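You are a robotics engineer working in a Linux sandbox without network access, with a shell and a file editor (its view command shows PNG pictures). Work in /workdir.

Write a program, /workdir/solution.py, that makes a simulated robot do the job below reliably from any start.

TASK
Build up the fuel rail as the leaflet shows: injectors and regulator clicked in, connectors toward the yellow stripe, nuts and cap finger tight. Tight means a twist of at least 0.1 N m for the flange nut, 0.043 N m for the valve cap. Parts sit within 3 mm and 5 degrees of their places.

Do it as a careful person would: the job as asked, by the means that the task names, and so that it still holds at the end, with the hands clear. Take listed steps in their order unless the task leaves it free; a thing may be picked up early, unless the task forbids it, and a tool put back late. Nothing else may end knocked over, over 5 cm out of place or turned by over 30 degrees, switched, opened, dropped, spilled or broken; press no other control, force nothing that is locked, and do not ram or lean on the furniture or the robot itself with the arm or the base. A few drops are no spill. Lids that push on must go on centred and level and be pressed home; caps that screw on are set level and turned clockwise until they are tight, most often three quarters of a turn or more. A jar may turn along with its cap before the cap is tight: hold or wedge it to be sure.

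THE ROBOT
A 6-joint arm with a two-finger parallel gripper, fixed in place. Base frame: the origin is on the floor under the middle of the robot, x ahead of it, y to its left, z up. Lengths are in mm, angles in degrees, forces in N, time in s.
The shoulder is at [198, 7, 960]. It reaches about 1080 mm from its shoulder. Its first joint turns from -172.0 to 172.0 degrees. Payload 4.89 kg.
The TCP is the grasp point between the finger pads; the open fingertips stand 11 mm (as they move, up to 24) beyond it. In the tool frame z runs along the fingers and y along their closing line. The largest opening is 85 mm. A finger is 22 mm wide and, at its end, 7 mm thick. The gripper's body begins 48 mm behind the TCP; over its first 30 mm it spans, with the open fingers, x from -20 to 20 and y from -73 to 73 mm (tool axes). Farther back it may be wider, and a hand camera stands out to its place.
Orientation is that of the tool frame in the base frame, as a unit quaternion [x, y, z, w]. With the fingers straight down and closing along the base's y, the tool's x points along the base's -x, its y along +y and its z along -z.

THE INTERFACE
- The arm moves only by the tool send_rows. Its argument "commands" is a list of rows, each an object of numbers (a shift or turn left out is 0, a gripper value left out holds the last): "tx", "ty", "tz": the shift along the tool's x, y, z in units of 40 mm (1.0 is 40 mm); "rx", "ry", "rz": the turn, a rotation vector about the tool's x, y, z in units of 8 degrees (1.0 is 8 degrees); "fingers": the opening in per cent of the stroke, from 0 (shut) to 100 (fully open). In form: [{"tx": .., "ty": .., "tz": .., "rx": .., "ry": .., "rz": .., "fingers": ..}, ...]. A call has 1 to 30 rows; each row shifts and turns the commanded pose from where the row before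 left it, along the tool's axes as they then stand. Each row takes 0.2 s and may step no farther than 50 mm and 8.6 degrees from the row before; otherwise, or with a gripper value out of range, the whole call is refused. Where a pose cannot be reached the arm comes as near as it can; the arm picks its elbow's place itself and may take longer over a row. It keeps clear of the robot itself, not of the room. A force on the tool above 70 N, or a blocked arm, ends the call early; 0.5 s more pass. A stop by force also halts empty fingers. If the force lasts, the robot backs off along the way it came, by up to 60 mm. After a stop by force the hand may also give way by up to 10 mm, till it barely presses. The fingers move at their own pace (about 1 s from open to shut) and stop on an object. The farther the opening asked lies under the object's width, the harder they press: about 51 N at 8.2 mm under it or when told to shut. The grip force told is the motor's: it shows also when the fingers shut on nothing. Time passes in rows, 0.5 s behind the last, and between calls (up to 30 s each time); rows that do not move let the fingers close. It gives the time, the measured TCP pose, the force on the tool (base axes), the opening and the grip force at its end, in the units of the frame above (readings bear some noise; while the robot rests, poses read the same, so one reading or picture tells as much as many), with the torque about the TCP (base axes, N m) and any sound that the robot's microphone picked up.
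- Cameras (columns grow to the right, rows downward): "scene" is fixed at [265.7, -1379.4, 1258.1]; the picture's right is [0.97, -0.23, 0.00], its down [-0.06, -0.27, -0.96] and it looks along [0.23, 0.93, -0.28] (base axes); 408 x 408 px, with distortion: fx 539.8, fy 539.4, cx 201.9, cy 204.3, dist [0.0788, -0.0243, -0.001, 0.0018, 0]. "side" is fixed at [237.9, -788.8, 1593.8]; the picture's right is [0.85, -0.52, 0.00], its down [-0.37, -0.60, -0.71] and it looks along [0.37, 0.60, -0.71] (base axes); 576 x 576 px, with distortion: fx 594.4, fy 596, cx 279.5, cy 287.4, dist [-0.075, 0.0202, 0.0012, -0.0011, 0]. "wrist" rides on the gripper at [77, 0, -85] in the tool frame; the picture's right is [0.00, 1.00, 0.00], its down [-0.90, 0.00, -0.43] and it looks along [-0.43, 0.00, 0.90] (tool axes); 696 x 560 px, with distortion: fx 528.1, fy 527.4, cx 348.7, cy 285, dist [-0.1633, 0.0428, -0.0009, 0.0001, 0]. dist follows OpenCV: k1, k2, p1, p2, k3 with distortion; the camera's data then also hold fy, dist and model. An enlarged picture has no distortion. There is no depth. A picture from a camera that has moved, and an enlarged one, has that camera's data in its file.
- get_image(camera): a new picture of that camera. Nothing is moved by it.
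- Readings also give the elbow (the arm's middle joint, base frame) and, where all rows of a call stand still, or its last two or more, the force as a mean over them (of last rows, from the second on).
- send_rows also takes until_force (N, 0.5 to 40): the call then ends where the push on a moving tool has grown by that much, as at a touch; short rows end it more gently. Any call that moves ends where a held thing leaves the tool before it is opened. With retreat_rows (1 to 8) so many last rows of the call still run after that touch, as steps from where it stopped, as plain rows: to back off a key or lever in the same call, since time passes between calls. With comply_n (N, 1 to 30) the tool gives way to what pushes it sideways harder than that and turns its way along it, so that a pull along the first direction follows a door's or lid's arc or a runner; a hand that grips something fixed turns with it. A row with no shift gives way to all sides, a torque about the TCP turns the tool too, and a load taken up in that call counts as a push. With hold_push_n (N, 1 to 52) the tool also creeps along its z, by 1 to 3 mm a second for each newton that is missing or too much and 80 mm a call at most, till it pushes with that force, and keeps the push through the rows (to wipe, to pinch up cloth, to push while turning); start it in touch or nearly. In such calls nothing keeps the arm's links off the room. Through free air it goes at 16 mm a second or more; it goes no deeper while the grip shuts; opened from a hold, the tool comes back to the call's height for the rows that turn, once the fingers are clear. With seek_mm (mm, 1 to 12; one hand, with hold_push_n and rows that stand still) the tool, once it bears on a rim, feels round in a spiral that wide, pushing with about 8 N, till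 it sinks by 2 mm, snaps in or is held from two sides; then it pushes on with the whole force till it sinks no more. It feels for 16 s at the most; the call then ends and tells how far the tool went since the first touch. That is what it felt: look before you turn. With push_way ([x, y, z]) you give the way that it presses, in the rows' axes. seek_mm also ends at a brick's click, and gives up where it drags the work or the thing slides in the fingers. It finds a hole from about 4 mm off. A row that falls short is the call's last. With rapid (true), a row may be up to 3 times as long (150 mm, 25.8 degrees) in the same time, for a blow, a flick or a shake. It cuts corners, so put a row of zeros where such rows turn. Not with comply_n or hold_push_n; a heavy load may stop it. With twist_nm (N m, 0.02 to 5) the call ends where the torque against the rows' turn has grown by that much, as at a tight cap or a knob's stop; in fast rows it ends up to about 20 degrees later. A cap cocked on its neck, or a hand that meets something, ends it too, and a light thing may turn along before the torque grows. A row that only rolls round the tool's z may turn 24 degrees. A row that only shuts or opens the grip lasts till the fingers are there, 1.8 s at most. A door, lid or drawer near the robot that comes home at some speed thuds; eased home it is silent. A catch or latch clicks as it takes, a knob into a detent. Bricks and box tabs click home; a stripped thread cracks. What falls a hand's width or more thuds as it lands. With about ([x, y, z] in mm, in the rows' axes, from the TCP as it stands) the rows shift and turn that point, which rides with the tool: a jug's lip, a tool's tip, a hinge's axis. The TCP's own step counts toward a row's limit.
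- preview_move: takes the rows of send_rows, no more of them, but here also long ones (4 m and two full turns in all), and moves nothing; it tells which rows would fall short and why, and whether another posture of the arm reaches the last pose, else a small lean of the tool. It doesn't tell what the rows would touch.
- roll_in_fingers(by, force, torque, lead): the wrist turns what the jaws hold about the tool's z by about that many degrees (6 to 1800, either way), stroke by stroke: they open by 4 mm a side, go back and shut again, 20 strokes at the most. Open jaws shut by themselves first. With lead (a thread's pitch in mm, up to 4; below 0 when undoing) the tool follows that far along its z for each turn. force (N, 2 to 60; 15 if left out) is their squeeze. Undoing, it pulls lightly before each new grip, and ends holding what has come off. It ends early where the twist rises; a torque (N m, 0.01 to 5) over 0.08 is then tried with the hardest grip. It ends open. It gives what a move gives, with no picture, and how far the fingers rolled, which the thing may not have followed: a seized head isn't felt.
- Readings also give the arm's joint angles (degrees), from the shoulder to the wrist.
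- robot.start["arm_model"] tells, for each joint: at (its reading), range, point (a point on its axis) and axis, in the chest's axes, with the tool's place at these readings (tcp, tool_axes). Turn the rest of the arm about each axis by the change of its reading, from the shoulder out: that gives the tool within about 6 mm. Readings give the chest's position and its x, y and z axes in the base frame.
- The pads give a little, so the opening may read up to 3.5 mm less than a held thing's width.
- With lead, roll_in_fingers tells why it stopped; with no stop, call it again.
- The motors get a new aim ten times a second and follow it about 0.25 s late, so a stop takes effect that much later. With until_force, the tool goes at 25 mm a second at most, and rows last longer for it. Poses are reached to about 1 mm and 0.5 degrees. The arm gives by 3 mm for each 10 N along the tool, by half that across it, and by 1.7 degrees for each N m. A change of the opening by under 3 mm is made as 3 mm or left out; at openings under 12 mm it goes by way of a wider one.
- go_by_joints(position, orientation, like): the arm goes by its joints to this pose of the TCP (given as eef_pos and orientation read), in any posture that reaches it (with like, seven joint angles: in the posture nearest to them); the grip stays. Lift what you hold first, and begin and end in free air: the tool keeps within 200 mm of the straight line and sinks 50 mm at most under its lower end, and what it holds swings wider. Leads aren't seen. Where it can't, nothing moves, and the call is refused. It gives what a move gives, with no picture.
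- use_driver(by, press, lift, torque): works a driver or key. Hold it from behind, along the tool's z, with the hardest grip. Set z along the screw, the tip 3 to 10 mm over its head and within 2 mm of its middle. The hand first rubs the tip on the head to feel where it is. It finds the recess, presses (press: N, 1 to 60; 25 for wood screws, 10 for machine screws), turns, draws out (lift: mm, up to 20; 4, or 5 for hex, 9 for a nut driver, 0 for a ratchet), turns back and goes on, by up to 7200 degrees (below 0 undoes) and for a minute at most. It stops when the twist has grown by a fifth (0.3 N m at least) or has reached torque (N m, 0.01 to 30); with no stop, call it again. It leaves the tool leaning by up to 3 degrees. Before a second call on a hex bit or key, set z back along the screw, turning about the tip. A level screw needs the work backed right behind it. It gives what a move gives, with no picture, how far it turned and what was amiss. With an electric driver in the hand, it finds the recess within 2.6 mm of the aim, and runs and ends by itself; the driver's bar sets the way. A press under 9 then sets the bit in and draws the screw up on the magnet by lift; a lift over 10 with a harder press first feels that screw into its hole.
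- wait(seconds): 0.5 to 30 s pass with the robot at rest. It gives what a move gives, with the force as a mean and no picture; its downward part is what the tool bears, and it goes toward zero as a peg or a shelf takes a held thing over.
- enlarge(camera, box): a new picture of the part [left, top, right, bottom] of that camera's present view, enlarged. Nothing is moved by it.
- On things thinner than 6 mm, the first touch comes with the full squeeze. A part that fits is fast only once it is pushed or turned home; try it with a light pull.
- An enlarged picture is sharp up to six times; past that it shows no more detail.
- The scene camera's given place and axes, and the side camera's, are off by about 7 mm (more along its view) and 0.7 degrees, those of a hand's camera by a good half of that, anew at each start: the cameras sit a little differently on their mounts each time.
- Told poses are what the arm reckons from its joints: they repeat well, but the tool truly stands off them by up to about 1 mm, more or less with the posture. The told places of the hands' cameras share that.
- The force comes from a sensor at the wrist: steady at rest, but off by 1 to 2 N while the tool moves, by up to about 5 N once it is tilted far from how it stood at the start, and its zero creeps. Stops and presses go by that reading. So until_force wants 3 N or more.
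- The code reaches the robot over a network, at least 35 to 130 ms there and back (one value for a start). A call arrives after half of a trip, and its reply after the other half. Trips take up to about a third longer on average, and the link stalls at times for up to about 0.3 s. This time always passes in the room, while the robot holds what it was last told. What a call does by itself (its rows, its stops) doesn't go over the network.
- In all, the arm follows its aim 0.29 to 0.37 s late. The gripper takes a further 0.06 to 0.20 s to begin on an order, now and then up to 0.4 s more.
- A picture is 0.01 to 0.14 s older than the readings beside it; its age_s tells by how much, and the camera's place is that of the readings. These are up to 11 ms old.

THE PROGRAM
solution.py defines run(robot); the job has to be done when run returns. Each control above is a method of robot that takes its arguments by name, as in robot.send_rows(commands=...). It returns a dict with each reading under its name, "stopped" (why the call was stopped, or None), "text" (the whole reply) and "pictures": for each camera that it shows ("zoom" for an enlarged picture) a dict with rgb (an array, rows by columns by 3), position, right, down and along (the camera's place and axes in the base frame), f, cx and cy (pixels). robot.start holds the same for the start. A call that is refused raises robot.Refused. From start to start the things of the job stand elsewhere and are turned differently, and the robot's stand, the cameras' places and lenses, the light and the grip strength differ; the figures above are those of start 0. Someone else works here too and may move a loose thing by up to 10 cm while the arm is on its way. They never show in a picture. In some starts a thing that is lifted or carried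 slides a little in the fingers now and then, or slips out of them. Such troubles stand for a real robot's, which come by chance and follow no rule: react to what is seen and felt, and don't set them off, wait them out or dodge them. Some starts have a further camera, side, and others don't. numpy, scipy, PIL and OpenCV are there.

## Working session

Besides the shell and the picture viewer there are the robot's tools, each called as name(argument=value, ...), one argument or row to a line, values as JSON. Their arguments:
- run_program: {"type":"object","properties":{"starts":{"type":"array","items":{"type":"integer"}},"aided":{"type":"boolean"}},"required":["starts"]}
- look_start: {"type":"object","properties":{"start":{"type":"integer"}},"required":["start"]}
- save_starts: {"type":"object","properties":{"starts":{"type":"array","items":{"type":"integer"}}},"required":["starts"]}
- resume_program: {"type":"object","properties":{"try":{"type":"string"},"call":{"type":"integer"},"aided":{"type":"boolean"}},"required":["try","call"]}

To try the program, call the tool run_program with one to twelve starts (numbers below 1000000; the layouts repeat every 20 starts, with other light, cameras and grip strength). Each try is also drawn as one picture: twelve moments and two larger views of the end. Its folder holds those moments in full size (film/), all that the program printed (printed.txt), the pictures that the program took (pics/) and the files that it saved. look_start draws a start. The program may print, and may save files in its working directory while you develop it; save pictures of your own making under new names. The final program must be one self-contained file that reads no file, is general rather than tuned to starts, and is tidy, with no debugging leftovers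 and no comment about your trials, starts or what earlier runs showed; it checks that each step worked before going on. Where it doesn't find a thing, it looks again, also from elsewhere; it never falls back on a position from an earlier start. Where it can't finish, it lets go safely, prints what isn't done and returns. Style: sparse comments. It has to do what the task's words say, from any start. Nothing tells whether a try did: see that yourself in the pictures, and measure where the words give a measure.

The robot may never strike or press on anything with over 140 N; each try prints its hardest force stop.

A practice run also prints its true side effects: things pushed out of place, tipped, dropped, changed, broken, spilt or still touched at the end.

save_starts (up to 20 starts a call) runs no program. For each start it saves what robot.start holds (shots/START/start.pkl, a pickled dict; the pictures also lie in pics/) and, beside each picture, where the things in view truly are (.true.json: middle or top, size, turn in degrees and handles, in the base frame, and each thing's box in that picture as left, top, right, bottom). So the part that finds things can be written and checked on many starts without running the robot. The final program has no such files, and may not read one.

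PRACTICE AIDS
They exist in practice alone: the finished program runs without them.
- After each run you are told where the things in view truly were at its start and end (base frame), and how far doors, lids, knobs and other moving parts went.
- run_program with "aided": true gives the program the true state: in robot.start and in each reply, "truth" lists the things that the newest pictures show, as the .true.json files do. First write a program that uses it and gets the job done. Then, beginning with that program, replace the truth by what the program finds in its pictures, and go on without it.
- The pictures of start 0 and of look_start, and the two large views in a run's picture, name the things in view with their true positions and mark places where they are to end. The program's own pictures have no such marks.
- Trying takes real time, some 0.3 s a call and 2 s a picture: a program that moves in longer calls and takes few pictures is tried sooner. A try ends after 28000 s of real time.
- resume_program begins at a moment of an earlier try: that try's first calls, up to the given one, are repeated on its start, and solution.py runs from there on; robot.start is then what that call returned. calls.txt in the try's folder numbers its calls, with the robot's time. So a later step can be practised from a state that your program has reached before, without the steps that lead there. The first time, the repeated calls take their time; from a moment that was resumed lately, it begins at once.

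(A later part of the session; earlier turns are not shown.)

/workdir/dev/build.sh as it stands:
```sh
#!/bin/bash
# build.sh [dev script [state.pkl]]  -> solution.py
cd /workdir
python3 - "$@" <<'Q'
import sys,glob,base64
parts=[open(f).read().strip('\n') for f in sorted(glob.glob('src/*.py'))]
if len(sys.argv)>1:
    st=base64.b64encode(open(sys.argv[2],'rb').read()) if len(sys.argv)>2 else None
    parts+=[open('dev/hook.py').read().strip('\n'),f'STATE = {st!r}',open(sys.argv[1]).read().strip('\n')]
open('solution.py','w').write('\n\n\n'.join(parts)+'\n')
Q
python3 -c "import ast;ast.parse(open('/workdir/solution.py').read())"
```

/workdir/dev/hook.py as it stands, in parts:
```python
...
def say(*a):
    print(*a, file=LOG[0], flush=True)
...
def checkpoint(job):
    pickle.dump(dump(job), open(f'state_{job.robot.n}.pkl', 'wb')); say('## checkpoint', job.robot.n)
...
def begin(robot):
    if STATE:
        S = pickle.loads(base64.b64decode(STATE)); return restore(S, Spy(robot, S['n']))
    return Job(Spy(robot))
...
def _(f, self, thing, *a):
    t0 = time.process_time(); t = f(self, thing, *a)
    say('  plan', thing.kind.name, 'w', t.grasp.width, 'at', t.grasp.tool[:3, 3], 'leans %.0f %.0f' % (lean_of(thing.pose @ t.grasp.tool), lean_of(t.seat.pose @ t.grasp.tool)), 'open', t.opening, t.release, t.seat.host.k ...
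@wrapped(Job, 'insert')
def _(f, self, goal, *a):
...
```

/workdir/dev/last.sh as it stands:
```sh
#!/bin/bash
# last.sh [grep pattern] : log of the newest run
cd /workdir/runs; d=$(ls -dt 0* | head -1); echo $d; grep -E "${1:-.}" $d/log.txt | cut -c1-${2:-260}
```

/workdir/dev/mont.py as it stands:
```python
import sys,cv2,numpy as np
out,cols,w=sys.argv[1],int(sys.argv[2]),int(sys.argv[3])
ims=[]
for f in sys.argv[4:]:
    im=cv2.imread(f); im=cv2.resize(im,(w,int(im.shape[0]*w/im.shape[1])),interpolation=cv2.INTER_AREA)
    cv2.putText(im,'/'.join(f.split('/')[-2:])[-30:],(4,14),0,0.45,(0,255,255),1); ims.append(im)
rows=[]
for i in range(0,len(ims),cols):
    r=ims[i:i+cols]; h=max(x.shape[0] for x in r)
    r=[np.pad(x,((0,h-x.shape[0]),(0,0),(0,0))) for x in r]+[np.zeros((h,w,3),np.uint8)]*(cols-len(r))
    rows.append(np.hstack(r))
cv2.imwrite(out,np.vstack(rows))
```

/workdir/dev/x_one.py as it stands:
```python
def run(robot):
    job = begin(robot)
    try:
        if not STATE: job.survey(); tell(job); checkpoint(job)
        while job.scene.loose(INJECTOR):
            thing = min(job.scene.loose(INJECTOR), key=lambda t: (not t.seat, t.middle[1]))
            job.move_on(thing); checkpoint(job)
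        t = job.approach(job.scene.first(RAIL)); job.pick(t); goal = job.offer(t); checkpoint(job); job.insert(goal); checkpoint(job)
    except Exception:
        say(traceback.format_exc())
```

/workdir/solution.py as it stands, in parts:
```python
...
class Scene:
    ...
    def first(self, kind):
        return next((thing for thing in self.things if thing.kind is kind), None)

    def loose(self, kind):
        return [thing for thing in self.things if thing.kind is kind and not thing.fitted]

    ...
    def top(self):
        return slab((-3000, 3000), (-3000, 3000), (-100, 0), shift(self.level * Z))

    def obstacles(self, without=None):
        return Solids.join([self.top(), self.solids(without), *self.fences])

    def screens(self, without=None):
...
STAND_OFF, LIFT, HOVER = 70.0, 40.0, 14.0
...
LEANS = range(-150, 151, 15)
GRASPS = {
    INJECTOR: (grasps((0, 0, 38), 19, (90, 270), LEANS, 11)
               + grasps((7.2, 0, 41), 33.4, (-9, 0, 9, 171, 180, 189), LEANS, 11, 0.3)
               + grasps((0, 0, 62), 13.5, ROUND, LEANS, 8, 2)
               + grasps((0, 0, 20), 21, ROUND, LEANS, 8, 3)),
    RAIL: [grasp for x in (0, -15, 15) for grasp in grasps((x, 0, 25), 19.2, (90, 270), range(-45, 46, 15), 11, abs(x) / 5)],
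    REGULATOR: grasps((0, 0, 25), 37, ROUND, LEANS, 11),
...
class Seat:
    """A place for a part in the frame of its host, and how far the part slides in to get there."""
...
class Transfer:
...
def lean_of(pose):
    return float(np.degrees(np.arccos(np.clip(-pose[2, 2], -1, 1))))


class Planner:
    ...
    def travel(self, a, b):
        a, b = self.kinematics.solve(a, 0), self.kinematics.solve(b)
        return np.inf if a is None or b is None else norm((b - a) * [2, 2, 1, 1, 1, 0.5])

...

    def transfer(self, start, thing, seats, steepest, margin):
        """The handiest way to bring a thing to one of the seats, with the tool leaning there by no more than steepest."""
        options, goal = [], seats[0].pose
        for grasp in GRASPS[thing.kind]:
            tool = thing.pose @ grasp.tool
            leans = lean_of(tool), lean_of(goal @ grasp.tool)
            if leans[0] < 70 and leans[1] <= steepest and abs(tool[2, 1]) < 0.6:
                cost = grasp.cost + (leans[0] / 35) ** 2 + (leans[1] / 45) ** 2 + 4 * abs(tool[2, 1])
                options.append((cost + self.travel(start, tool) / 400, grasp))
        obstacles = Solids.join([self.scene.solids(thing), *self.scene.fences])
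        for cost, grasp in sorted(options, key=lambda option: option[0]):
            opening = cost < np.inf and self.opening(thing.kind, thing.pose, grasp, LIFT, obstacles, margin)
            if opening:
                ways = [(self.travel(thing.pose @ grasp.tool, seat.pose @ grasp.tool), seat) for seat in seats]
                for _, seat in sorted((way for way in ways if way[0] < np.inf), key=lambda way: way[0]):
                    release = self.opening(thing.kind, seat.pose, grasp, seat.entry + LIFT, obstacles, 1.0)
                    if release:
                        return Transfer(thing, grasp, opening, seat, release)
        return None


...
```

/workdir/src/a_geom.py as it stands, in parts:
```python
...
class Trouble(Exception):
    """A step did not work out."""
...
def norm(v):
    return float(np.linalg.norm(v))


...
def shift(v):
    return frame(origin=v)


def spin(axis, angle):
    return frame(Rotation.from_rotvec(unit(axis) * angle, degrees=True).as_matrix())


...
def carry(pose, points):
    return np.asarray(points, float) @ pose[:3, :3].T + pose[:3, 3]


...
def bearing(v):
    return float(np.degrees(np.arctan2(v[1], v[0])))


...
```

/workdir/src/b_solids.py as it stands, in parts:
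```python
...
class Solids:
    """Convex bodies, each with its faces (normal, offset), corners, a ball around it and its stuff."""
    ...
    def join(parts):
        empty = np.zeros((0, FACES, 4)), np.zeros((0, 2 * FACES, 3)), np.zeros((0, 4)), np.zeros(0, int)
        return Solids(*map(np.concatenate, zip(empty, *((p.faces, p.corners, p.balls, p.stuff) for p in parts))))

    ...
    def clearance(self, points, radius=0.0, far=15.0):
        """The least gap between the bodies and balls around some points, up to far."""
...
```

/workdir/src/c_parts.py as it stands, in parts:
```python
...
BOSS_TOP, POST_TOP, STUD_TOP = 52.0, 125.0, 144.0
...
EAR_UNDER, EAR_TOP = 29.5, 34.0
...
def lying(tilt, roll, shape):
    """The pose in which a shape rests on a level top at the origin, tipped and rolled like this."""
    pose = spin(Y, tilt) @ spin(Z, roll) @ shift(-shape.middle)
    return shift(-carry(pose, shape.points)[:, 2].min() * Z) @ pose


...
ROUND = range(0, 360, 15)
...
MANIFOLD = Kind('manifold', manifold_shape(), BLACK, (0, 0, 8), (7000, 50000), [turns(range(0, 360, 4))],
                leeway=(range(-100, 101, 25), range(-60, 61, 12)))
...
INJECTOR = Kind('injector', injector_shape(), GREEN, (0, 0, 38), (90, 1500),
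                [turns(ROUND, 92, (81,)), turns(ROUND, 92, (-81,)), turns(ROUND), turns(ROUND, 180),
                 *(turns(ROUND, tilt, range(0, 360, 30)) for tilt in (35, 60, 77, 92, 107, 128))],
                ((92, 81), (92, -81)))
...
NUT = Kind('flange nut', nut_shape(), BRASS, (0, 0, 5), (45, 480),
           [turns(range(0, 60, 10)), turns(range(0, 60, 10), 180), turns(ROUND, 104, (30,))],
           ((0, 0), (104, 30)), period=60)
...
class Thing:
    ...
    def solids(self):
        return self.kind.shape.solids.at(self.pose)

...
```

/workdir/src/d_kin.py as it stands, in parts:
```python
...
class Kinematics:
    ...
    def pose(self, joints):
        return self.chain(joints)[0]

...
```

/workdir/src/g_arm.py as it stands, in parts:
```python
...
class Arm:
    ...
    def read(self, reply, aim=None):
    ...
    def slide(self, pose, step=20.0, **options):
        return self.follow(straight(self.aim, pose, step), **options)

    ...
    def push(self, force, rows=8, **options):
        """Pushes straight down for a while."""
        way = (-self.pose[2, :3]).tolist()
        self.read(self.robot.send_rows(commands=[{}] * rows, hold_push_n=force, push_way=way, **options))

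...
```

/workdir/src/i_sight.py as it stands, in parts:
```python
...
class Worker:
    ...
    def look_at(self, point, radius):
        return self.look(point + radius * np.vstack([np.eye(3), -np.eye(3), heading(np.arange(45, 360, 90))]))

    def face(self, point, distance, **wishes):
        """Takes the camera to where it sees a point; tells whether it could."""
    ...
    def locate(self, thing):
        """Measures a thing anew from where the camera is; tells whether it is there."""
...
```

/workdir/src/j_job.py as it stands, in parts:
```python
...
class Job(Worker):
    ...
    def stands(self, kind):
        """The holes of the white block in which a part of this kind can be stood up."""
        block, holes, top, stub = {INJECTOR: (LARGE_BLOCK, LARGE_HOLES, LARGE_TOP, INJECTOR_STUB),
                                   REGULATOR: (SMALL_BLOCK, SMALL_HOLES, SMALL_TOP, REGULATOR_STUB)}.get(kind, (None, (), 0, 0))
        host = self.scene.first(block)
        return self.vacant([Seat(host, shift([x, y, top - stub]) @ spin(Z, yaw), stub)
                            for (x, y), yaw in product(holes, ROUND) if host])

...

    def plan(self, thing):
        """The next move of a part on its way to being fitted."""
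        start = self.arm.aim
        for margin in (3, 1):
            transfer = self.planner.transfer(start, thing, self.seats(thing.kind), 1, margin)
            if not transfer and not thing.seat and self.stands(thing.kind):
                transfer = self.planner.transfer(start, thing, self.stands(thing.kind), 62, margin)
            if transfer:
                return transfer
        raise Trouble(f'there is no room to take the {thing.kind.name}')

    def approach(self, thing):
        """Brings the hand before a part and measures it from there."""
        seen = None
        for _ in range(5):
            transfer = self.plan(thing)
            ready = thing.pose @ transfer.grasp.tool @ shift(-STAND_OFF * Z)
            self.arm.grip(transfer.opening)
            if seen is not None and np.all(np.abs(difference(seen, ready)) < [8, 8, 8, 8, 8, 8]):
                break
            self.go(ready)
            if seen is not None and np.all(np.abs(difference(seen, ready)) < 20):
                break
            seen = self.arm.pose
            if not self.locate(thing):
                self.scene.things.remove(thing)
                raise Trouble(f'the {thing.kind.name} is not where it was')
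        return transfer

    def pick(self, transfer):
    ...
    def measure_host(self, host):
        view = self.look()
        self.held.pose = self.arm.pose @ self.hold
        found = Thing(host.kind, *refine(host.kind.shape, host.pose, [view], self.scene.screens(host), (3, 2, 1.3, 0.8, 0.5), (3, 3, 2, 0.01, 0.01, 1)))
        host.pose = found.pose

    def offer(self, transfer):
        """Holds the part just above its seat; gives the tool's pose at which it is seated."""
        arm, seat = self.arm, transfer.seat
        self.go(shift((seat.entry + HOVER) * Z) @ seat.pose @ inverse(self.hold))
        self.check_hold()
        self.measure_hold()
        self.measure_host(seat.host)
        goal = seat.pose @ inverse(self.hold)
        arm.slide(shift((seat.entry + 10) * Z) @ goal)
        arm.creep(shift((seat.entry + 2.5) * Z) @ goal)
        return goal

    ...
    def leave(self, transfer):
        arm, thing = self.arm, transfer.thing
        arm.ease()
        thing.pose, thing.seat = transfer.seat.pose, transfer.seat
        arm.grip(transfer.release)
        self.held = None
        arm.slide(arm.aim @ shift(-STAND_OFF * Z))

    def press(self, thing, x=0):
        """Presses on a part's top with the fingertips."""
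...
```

View /tmp/a.png

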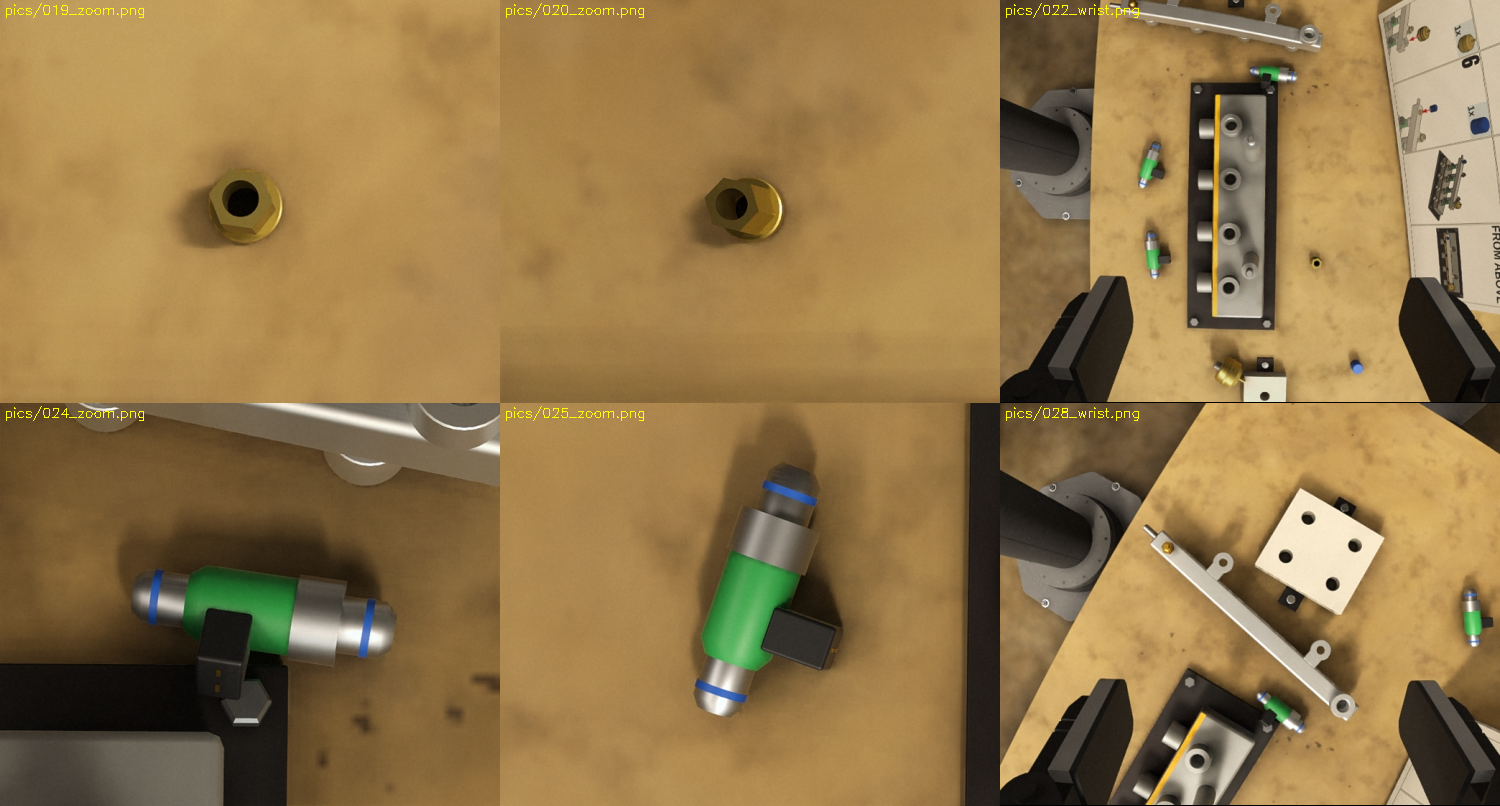

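```bash
cd /workdir && python3 - <<'P'
s=open('src/h_plan.py').read()
s=s.replace("""               + grasps((0, 0, 20), 21, ROUND, LEANS, 8, 3)),""","""               + grasps((0, 0, 20), 21, ROUND, LEANS, 8, 3)
               + grasps((0, 0, 5), 14.1, ROUND, range(45, 151, 15), 5.5, 4)),""")
s=s[:s.index("    def transfer(self, start")]
s+='''    def landing(self, start, kind, grasp, seats, obstacles):
        """The nearest seat at which a part held like this can be left, and the opening for that."""
        ways = [(self.travel(start, seat.pose @ grasp.tool), seat) for seat in seats]
        for _, seat in sorted((way for way in ways if way[0] < np.inf), key=lambda way: way[0]):
            release = self.opening(kind, seat.pose, grasp, seat.entry + LIFT, obstacles, 1.0)
            if release:
                return seat, release
        return None

    def transfer(self, start, thing, seats, steepest, margin):
        """The handiest way to bring a thing to one of the seats, with the tool leaning there by no more than steepest."""
        if not seats:
            return None
        options, grasps = [], GRASPS[thing.kind]
        tools = np.array([grasp.tool for grasp in grasps])
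        here, there = thing.pose @ tools, seats[0].pose @ tools
        leans, askew = (lean_of(here), lean_of(there)), np.abs(here[:, 2, 1])
        costs = (leans[0] / 35) ** 2 + (leans[1] / 45) ** 2 + 4 * askew
        for i in np.flatnonzero((leans[0] < 70) & (leans[1] <= steepest) & (askew < 0.6)):
            options.append((grasps[i].cost + costs[i] + self.travel(start, here[i]) / 400, grasps[i]))
        obstacles = self.scene.hindrances(thing)
        for cost, grasp in sorted(options, key=lambda option: option[0]):
            opening = cost < np.inf and self.opening(thing.kind, thing.pose, grasp, LIFT, obstacles, margin)
            landing = opening and self.landing(thing.pose @ grasp.tool, thing.kind, grasp, seats, obstacles)
            if landing:
                return Transfer(thing, grasp, opening, *landing)
        return None
'''
s=s.replace("    return float(np.degrees(np.arccos(np.clip(-pose[2, 2], -1, 1))))","    return np.degrees(np.arccos(np.clip(-pose[..., 2, 2], -1, 1)))")
open('src/h_plan.py','w').write(s)

s=open('src/f_find.py').read()
s=s.replace('''    def obstacles(self, without=None):
        return Solids.join([self.top(), self.solids(without), *self.fences])
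''','''    def hindrances(self, without=None):
        return Solids.join([self.solids(without), *self.fences])

    def obstacles(self, without=None):
        return Solids.join([self.top(), self.hindrances(without)])
''')
open('src/f_find.py','w').write(s)

s=open('src/j_job.py').read()
a=s.index("    def plan(self, thing):"); b=s.index("    def approach(self, thing):")
s=s[:a]+'''    def clearings(self, thing, lie):
        """Places on the bench at which a part that lies like this has room all round."""
        manifold, others, seats = self.scene.first(MANIFOLD), self.scene.hindrances(thing), []
        base, points = self.planner.kinematics.base, thing.kind.shape.points[::7]
        for x, y in product(range(-480, 481, 60), (-115, -60, 0, 60, 120)):
            spot = carry(manifold.pose, [x, y, 0])
            if 350 < norm((spot - base)[:2]) < 720 and norm((spot - thing.middle)[:2]) > 30:
                for yaw in range(0, 360, 30):
                    seat = Seat(manifold, shift([x, y, 0]) @ spin(Z, yaw) @ lie)
                    inside = carry(seat.place, points)[:, 1].min() > -175
                    if inside and others.clearance(carry(seat.pose, points), 0, 45) >= 45:
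                        seats.append(seat)
        return seats

    def goals(self, thing, aside):
        """Sets of seats for a part's next move, the best first, each with the lean that the tool may have there."""
        if not aside:
            yield self.seats(thing.kind), 1
            if not thing.seat:
                yield self.stands(thing.kind), 62
        for tilt, roll in thing.kind.rests:
            yield self.clearings(thing, lying(tilt, roll, thing.kind.shape)), 62
        if thing.kind is INJECTOR:
            yield self.clearings(thing, lying(92, 180 - bearing(thing.pose[2]), thing.kind.shape)), 62

    def plan(self, thing, aside=False):
        """The next move of a part on its way to being fitted, or out of the way."""
        for (seats, steepest), margin in ((goal, margin) for goal in self.goals(thing, aside) for margin in (3, 1)):
            transfer = self.planner.transfer(self.arm.aim, thing, seats, steepest, margin)
            if transfer:
                return transfer
        return None

'''+s[b:]
s=s.replace('''    def approach(self, thing):
        """Brings the hand before a part and measures it from there."""
        seen = None
        for _ in range(5):
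            transfer = self.plan(thing)
''','''    def approach(self, thing, aside=False):
        """Brings the hand before a part and measures it from there."""
        seen = None
        for _ in range(5):
            transfer = self.plan(thing, aside)
            if thing.seen_from > 300 and not (transfer and transfer.seat.entry) and self.face(thing.middle, 230, without=thing):
                self.confirm(thing)
                continue
            if not transfer:
                raise Trouble(f'there is no room to take the {thing.kind.name}')
''')
s=s.replace('''            if not self.locate(thing):
                self.scene.things.remove(thing)
                raise Trouble(f'the {thing.kind.name} is not where it was')
        return transfer
''','''            self.confirm(thing)
        return transfer

    def confirm(self, thing):
        if not self.locate(thing):
            self.scene.things.remove(thing)
            raise Trouble(f'the {thing.kind.name} is not where it was')
''')
s=s.replace("        self.measure_host(seat.host)\n","        if seat.entry:\n            self.measure_host(seat.host)\n")
s=s.replace("thing.pose, thing.seat = transfer.seat.pose, transfer.seat\n","thing.pose, thing.seat = transfer.seat.pose, transfer.seat if transfer.seat.entry else None\n")
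open('src/j_job.py','w').write(s)
s=open('dev/hook.py').read()
s=s.replace("t = f(self, thing, *a)\n    say('  plan'","t = f(self, thing, *a)\n    if not t: return say('  plan', thing.kind.name, 'NONE', '%.1fs' % (time.process_time() - t0))\n    say('  plan'")
open('dev/hook.py','w').write(s)
P
dev/build.sh dev/x_one.py runs/013_start0/state_100.pkl
```

```text
(no output)
```

resume_program(
  try="013_start0",
  call=100,
)

```text
start 0: the program ran to its end; ended at 422 s after 128 calls; force stops 0; side effects: fr rail is still touched; picture: runs/014_start0/film.png
truly, at the start (base frame, mm): fuel rail middle [582.0, 102.0, 763.0], turned -11.0 degrees; green injector middle [664.0, 11.0, 753.0], turned 86.0 degrees; green injector middle [506.0, -239.0, 749.0], turned -16.0 degrees; green injector middle [812.0, 228.0, 749.0], turned 16.0 degrees; green injector middle [499.0, -116.0, 749.0], turned -40.0 degrees; flange nut middle [729.0, -248.0, 745.0], turned 107.0 degrees; flange nut middle [752.0, -479.0, 745.0], turned 52.0 degrees; pressure regulator middle [610.0, -404.0, 759.0], turned 149.0 degrees; valve cap middle [792.0, -400.0, 748.0], turned -31.0 degrees
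truly, at the end (base frame, mm): fuel rail middle [623.0, -160.0, 859.0], turned -90.0 degrees; green injector middle [603.0, -275.0, 812.0], turned -91.0 degrees; green injector middle [603.0, -65.0, 812.0], turned -89.0 degrees; green injector middle [603.0, -135.0, 812.0], turned -89.0 degrees; green injector middle [603.0, -205.0, 812.0], turned -91.0 degrees; flange nut middle [729.0, -248.0, 745.0], turned 107.0 degrees; flange nut middle [752.0, -479.0, 745.0], turned 52.0 degrees; pressure regulator middle [610.0, -404.0, 759.0], turned 149.0 degrees; valve cap middle [792.0, -400.0, 748.0], turned -31.0 degrees; leaflet middle [941.0, -82.0, 873.0], turned -83.0 degrees
```

```bash
cd /workdir; dev/last.sh '^ |^#|STOP|push|heard|Error|Trouble|^Trace' 200
```

```text
014_start0
  plan injector w 14.1 at [17.31  9.99 -1.  ] leans 5 5 open 23.1 28.1 manifold [-394.17  116.23   11.2 ] 5.5s
  locate 102 injector True q 0.78 moved [ 0.35 -1.52 -1.16] [  0.05  -0.01 -83.22] foot 739.1 tilt 92.1 2.3s
  plan injector w 13.5 at [-11.39  19.72  70.53] leans 32 60 open 27.5 27.5 injector block [25.  30.   8.8] 0.3s
  locate 105 injector True q 0.72 moved [ 1.8  -0.62 -1.63] [ 0.22 -0.09 50.36] foot 739.1 tilt 92.3 2.5s
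  plan injector w 13.5 at [ 6.21 23.17 66.  ] leans 8 24 open 27.5 22.5 manifold [-502.7   -88.91   12.03] 7.5s
  locate 107 injector True q 0.80 moved [-1.63 -0.03 -0.26] [-0.28  0.09 -2.73] foot 739.1 tilt 92.0 3.1s
  plan injector w 14.1 at [ 6.26 23.38  7.34] leans 18 29 open 23.1 28.1 manifold [-502.7   -88.91   12.03] 4.4s
  locate 110 injector True q 0.80 moved [ 0.06 -0.21  0.03] [ 0.11 -0.05  0.39] foot 739.1 tilt 92.1 2.9s
  plan injector w 14.1 at [ 6.26 23.38  7.34] leans 18 29 open 23.1 28.1 manifold [-502.7   -88.91   12.03] 4.6s
  hold 116 q 0.78 shift [ 1.03 -0.71 -1.6 ] foot [ 1.01 -0.44 -1.83] turn [ 1.65 -0.74 -1.01]
  above [-0.99 -0.48  4.29] lean 30.2
  left [ 0.41  0.22 -1.31]
## checkpoint 121
  plan injector w 33.4 at [ 4.32 18.21 41.  ] leans 3 2 open 47.4 47.4 manifold [-453.94  113.38   12.03] 2.0s
  locate 124 injector True q 0.83 moved [ 0.01 -0.18  1.19] [ 0.14  0.08 -4.27] foot 739.1 tilt 92.1 2.2s
  plan injector w 33.4 at [ 4.32 18.21 41.  ] leans 3 2 open 47.4 47.4 manifold [-453.94  113.38   12.03] 2.7s
  locate 127 injector True q 0.79 moved [ 0.13 -0.43 -0.85] [0.11 0.14 7.1 ] foot 739.1 tilt 92.2 2.2s
  plan injector w 33.4 at [ 4.32 18.21 41.  ] leans 5 2 open 47.4 47.4 manifold [-453.94  113.38   12.03] 2.2s
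  hold 134 q 0.73 shift [ 0.27 -0.45  0.78] foot [ 0.29 -0.37  0.88] turn [ 0.55 -0.29  0.13]
  above [0.46 0.07 2.98] lean 2.4
137 267.4 rows commands=2 until_force=8 -> [729.7, 242.0, 768.8] F [0.2, 0.1, 0.4] gap 34.1 51.1 STOP | stopped in row 2: touch
  left [0.16 0.17 0.58]
## checkpoint 139
  plan injector w 33.4 at [ 4.17 19.16 45.27] leans 32 60 open 47.4 47.4 injector block [-25.   30.    8.8] 0.2s
  locate 141 injector True q 0.84 moved [-0.16 -0.12  0.15] [ 0.06  0.26 -2.11] foot 739.1 tilt 92.1 2.1s
  plan injector w 33.4 at [ 4.17 19.16 45.27] leans 32 60 open 47.4 47.4 injector block [-25.   30.    8.8] 0.2s
  hold 147 q 0.68 shift [ 0.08 -0.41  1.26] foot [ 0.22 -0.17  1.1 ] turn [-0.14  0.33  0.38]
  host 148 injector block q 0.96 [-1.43  0.2   0.5   0.    0.   -0.02] z 740.01
  above [ 0.56  0.84 15.14] lean 60.3
151 290.9 rows commands=2 until_force=8 -> [588.7, 187.6, 794.7] F [0.2, 1.3, 1.6] gap 33.6 51.0 STOP | stopped in row 2: touch
  left [-0.74  0.04  0.04]
## checkpoint 153
  plan injector w 33.4 at [ 7.2   0.   53.94] leans 0 0 open 47.4 47.4 manifold [-35.    0.   38.8] 0.2s
  locate 155 injector True q 0.69 moved [-0.62  0.41 -0.56] [0.   0.   4.69] foot 748.3 tilt 0.0 0.2s
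  plan injector w 33.4 at [ 7.2   0.   53.94] leans 0 0 open 47.4 47.4 manifold [-35.    0.   38.8] 0.1s
  hold 162 q 0.72 shift [ 0.72 -0.51  0.15] foot [0.96 0.01 0.25] turn [-0.91  0.17  1.31]
  host 163 manifold q 0.87 [-0.29  0.65 -0.18  0.   -0.    0.02] z 739.42
  above [-0.85 -0.43 15.01] lean 0.9
166 317.0 rows commands=2 until_force=8 -> [602.2, -133.9, 833.2] F [0.5, -0.3, 0.4] gap 34.1 50.3 STOP | stopped in row 2: touch
  left [-0.35  0.57  0.91]
167 319.7 rows commands=10 hold_push_n=30 -> [602.7, -134.2, 832.1] F [-3.9, 2.9, 28.6] gap 34.1 51.3  | 
175 329.6 rows commands=2 until_force=8 -> [609.9, -134.8, 871.5] F [0.1, -0.2, 1.6] gap 0.0 40.2 STOP | stopped in row 2: touch
176 333.0 rows commands=14 hold_push_n=52 -> [611.0, -135.1, 870.3] F [-7.5, 4.6, 50.9] gap 0.0 40.6  | heard: snap
## checkpoint 180
  plan injector w 33.4 at [ 4.17 19.16 45.27] leans 32 60 open 47.4 47.4 injector block [-25.   30.    8.8] 0.2s
  locate 183 injector True q 0.78 moved [ 0.66  0.56 -0.82] [ 0.39 -0.23  1.6 ] foot 739.1 tilt 92.4 2.4s
  plan injector w 33.4 at [ 4.17 19.16 45.27] leans 32 60 open 47.4 47.4 injector block [-25.   30.    8.8] 0.2s
  hold 189 q 0.66 shift [ 0.56  0.12 -0.43] foot [ 0.72 -0.15 -0.01] turn [ 1.61  0.44 -0.36]
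  host 190 injector block q 0.99 [ 0.45 -1.   -0.22  0.    0.    0.08] z 739.80
  above [ 0.22  0.4  15.69] lean 59.6
  left [ 0.12 -0.2  -0.01]
## checkpoint 196
  plan injector w 33.4 at [ 7.2  -0.   53.94] leans 0 0 open 47.4 47.4 manifold [105.    0.   38.8] 0.2s
  locate 198 injector True q 0.77 moved [-0.69  0.22 -0.69] [ 0.   -0.    1.19] foot 747.9 tilt 0.0 0.2s
  plan injector w 33.4 at [ 7.2  -0.   53.94] leans 0 0 open 47.4 47.4 manifold [105.    0.   38.8] 0.2s
  hold 205 q 0.51 shift [-0.22  0.48 -1.49] foot [ 0.01  0.31 -1.46] turn [ 0.28  0.4  -0.02]
  host 206 manifold q 0.80 [ 0.22 -0.79  0.36 -0.   -0.   -0.03] z 739.77
  above [-0.57  0.2  16.48] lean 0.5
209 391.7 rows commands=2 until_force=8 -> [602.0, -274.6, 831.9] F [0.3, -0.3, 0.3] gap 34.1 50.5 STOP | stopped in row 2: touch
  left [-0.37  0.4   0.88]
210 394.3 rows commands=10 hold_push_n=30 -> [602.4, -275.0, 830.3] F [-7.0, 4.4, 30.2] gap 34.1 50.3  | heard: snap
## checkpoint 215
  plan rail w 19.2 at [-0.    0.   38.87] leans 0 0 open 33.2 33.2 manifold [ 0.   0.  95.5] 0.0s
  locate 218 rail True q 0.58 moved [1.03 0.06 0.  ] [0.   0.   0.27] foot 739.1 tilt 0.0 1.4s
  plan rail w 19.2 at [-0.    0.   38.87] leans 0 0 open 33.2 33.2 manifold [ 0.   0.  95.5] 0.0s
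  hold 224 q 0.55 shift [ 0.19 -0.36 -0.63] foot [-0.   -1.28 -1.26] turn [ 2.42 -0.36 -0.2 ]
  host 225 manifold q 0.63 [ 0.1   0.18 -0.    0.   -0.    0.1 ] z 739.77
## checkpoint 227
  above [ 0.42 -0.04 22.3 ] lean 2.4
  left [-0.18 -0.04  0.5 ]
## checkpoint 228
```

```bash
cd /workdir/runs/014_start0; python3 ../../dev/mont.py /tmp/a.png 3 520 o_102* o_105* o_107* o_218* o_224* o_225*; tail -5 log.txt | cut -c1-200
```

```text
## checkpoint 227
  above [ 0.42 -0.04 22.3 ] lean 2.4
228 422.1 rows commands=3 until_force=8 -> [609.5, -170.8, 873.4] F [-1.6, 0.5, 4.7] gap 22.1 50.6  | 
  left [-0.18 -0.04  0.5 ]
## checkpoint 228
```

View /tmp/a.png

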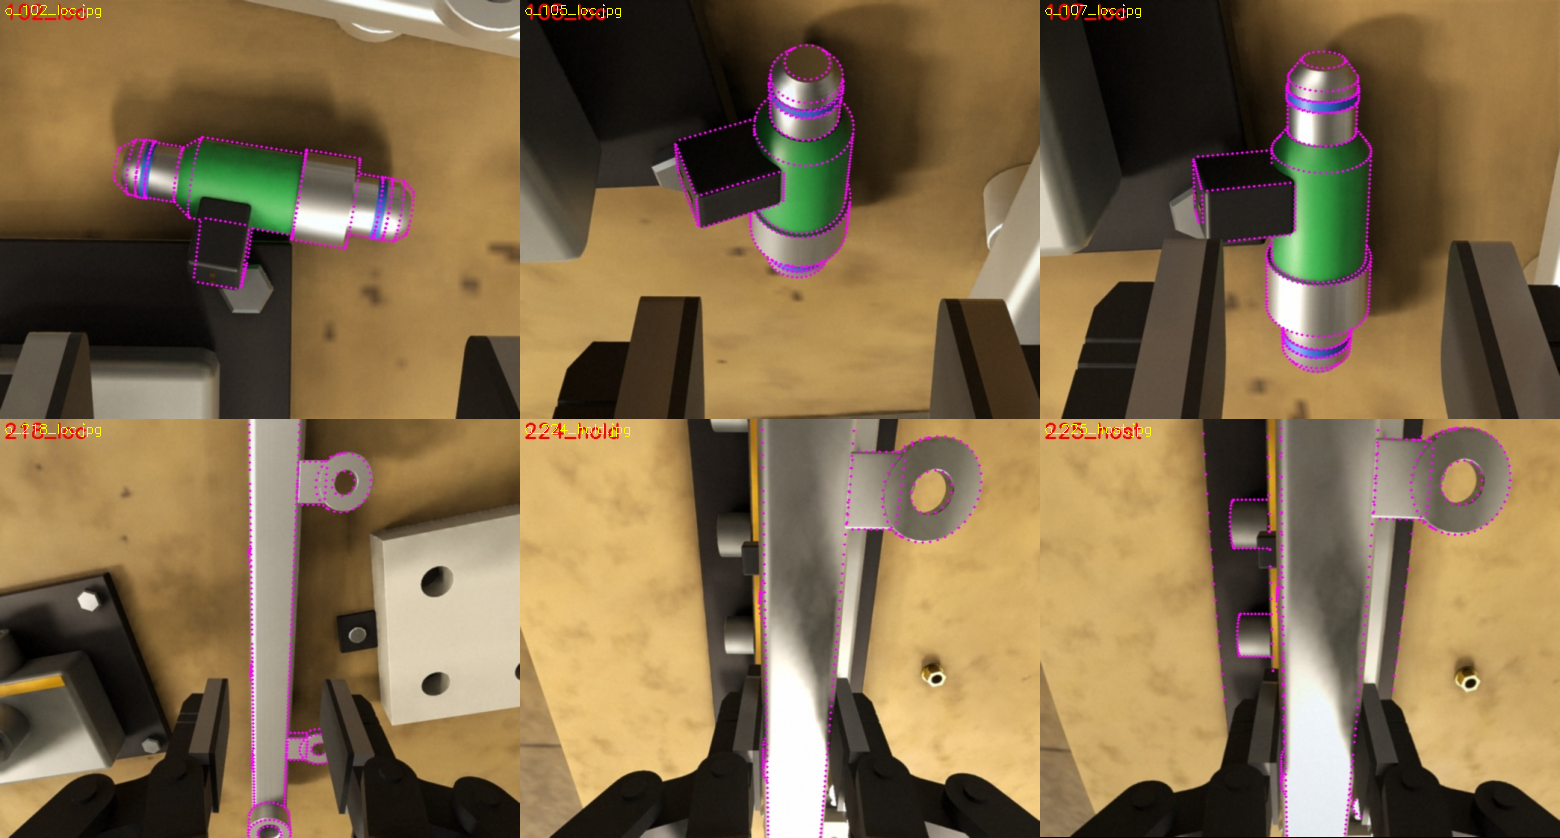

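```bash
cd /workdir && cat > dev/x_exp.py <<'P'
def run(robot):
    job = begin(robot); arm = job.arm; r = job.robot
    try:
        rail = job.held; seat = Seat(job.scene.first(MANIFOLD), shift((POST_TOP - EAR_UNDER) * Z), 19, True)
        arm.push(15); arm.push(30, 10); say(r.last['wrist_torque'])
        job.leave(Transfer(rail, None, 36, seat, 36))
        job.press(rail); rail.fitted = True; checkpoint(job)
        thing = job.scene.loose(NUT)[1]
        t = job.approach(thing); job.pick(t); goal = job.offer(t); checkpoint(job)
        arm.slide(shift(8 * Z) @ goal, until_force=4); say(arm.pose[:3, 3] - goal[:3, 3]); checkpoint(job)
        job.look_at(arm.pose[:3, 3] - 20 * Z, 25)
        for i in range(4):
            arm.read(r.roll_in_fingers(by=720, force=20, torque=0.2, lead=1.25)); say(arm.pose[:3, 3] - goal[:3, 3]); job.look_at(arm.pose[:3, 3] - 20 * Z, 25)
    except Exception:
        say(traceback.format_exc())
P
dev/build.sh dev/x_exp.py runs/014_start0/state_228.pkl
```

```text
(no output)
```

resume_program(
  try="014_start0",
  call=228,
)

```text
start 0: the program ran to its end; ended at 626 s after 37 calls; force stops 0; side effects: none; picture: runs/015_start0/film.png
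truly, at the start (base frame, mm): fuel rail middle [582.0, 102.0, 763.0], turned -11.0 degrees; green injector middle [664.0, 11.0, 753.0], turned 86.0 degrees; green injector middle [506.0, -239.0, 749.0], turned -16.0 degrees; green injector middle [812.0, 228.0, 749.0], turned 16.0 degrees; green injector middle [499.0, -116.0, 749.0], turned -40.0 degrees; flange nut middle [729.0, -248.0, 745.0], turned 107.0 degrees; flange nut middle [752.0, -479.0, 745.0], turned 52.0 degrees; pressure regulator middle [610.0, -404.0, 759.0], turned 149.0 degrees; valve cap middle [792.0, -400.0, 748.0], turned -31.0 degrees
truly, at the end (base frame, mm): fuel rail middle [622.0, -160.0, 859.0], turned -90.0 degrees; green injector middle [603.0, -275.0, 812.0], turned -91.0 degrees; green injector middle [603.0, -65.0, 812.0], turned -89.0 degrees; green injector middle [603.0, -135.0, 812.0], turned -89.0 degrees; green injector middle [603.0, -205.0, 812.0], turned -91.0 degrees; flange nut middle [638.0, -240.0, 875.0], turned 72.0 degrees; flange nut middle [752.0, -479.0, 745.0], turned 52.0 degrees; pressure regulator middle [610.0, -404.0, 759.0], turned 149.0 degrees; valve cap middle [792.0, -400.0, 748.0], turned -31.0 degrees; leaflet middle [941.0, -82.0, 873.0], turned -83.0 degrees
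```

```bash
cd /workdir; dev/last.sh . 420; cd $(ls -dt runs/0* | head -1); python3 ../../dev/mont.py /tmp/a.png 4 400 o_*.jpg $(ls pics/*.png | tail -5)
```

```text
015_start0
229 424.4 rows commands=8 hold_push_n=15 -> [609.4, -171.0, 873.4] F [-3.5, 1.2, 14.0] gap 22.1 50.3  | 
230 427.0 rows commands=10 hold_push_n=30 -> [609.3, -171.0, 873.2] F [-6.5, 2.9, 25.5] gap 22.1 50.5  | 
[0.11, -0.15, -0.08]
231 428.1 rows commands=2 -> [609.3, -171.0, 873.2] F [-2.9, 0.9, 10.6] gap 22.1 51.3  | 
232 429.1 rows commands=2 -> [609.3, -171.1, 873.3] F [-0.8, -0.1, 3.8] gap 22.1 51.2  | 
233 430.2 rows commands=2 -> [609.4, -171.1, 873.4] F [0.5, 0.3, 0.4] gap 22.1 51.1  | 
234 431.4 rows commands=[36.0] -> [609.4, -171.1, 873.4] F [0.1, -0.2, 0.3] gap 36.5 0.1  | 
235 433.1 rows commands=5 -> [606.5, -171.1, 942.5] F [0.1, -0.3, -0.4] gap 36.5 0.0  | 
236 434.5 rows commands=[0.0] -> [606.5, -171.1, 942.5] F [0.3, -0.4, -0.4] gap 0.0 37.2  | 
237 435.6 rows commands=2 -> [610.3, -169.8, 904.0] F [0.0, -0.1, 0.4] gap 0.0 37.3  | 
238 437.0 rows commands=2 until_force=8 -> [610.3, -169.8, 893.5] F [0.0, 0.1, 1.2] gap 0.0 36.8 STOP | stopped in row 2: touch
239 440.4 rows commands=14 hold_push_n=52 -> [610.1, -169.7, 893.1] F [-11.4, 6.3, 53.2] gap 0.0 40.9  | 
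240 441.5 rows commands=2 -> [610.9, -170.0, 893.2] F [-2.0, 1.7, 18.7] gap 0.0 37.2  | 
241 442.5 rows commands=2 -> [611.0, -170.0, 893.4] F [1.6, 0.3, 6.7] gap 0.0 37.4  | 
242 443.6 rows commands=2 -> [610.3, -169.8, 893.3] F [-0.2, 0.0, 0.9] gap 0.0 37.2  | 
243 445.0 rows commands=4 -> [609.8, -170.7, 934.4] F [0.2, 0.0, -0.4] gap 0.0 37.1  | 
## checkpoint 243
  plan flange nut w 13 at [ 0.   -0.   27.49] leans 0 0 open 27 27 manifold [ 70.   28.  129.5] 0.1s
244 446.4 rows commands=[27.0] -> [609.9, -170.6, 934.3] F [0.3, -0.1, -0.1] gap 26.9 0.0  | 
245 448.2 rows commands=6 -> [728.8, -250.0, 837.1] F [0.2, -0.2, -0.1] gap 26.9 0.0  | 
  locate 246 flange nut True q 0.80 moved [0.58 0.68 0.  ] [ 0.   0.  -0.5] foot 739.1 tilt 0.0 0.9s
  plan flange nut w 13 at [ 0.   -0.   27.49] leans 0 0 open 27 27 manifold [ 70.   28.  129.5] 0.0s
247 450.4 rows commands=3 -> [729.1, -248.9, 817.5] F [-0.2, 0.0, 0.7] gap 26.9 0.0  | 
248 453.3 rows commands=4 until_force=8 -> [729.9, -248.8, 767.1] F [0.1, -0.2, 0.4] gap 26.9 0.0  | 
249 454.7 rows commands=[0.0] -> [729.9, -248.8, 767.1] F [0.2, -0.2, 0.4] gap 12.7 50.8  | 
250 456.0 rows commands=3 -> [729.5, -248.3, 806.9] F [0.1, 0.0, -0.4] gap 12.7 50.6  | 
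251 458.5 rows commands=9 -> [638.4, -240.4, 925.7] F [0.1, -0.3, 0.0] gap 12.7 51.3  | 
  hold 252 q 0.64 shift [-0.61  0.01 -0.05] foot [-0.72  0.01 -0.05] turn [-0.   -1.23 -0.14]
  host 253 manifold q 0.58 [ 0.02 -0.11 -0.02  0.   -0.   -0.03] z 739.76
254 459.8 rows commands=2 -> [638.3, -240.4, 921.6] F [0.1, 0.2, 0.0] gap 12.7 51.0  | 
255 461.1 rows commands=3 -> [638.5, -240.4, 914.4] F [0.3, -0.1, 0.1] gap 12.7 50.6  | 
## checkpoint 255
256 462.5 rows commands=2 until_force=4 -> [637.9, -240.4, 905.1] F [0.3, -0.3, 0.3] gap 12.7 50.8 STOP | stopped in row 2: touch
[-0.29 -0.09  8.39]
## checkpoint 256
258 512.5 roll_in_fingers by=720 force=20 torque=0.2 lead=1.25 -> [637.7, -240.4, 903.1] F [0.0, -0.3, -0.2] gap 19.9 0.0  | fingers rolled: 720.0 strokes: 5
[-0.49 -0.09  6.39]
260 563.8 roll_in_fingers by=720 force=20 torque=0.2 lead=1.25 -> [637.6, -240.1, 901.8] F [0.2, -0.1, 0.1] gap 19.9 0.0  | fingers rolled: 720.0 strokes: 5
[-0.59  0.21  5.09]
262 613.5 roll_in_fingers by=720 force=20 torque=0.2 lead=1.25 -> [637.2, -240.4, 899.6] F [0.2, 0.0, 0.1] gap 19.9 0.1  | fingers rolled: 720.0 strokes: 5
[-0.99 -0.09  2.89]
264 626.0 roll_in_fingers by=720 force=20 torque=0.2 lead=1.25 -> [637.2, -240.4, 899.6] F [0.7, -0.4, 0.1] gap 19.9 0.1 STOP | fingers rolled: 9.0 strokes: 2 stopped: the twist at the wrist rose to the torque asked for
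[-0.99 -0.09  2.89]
```

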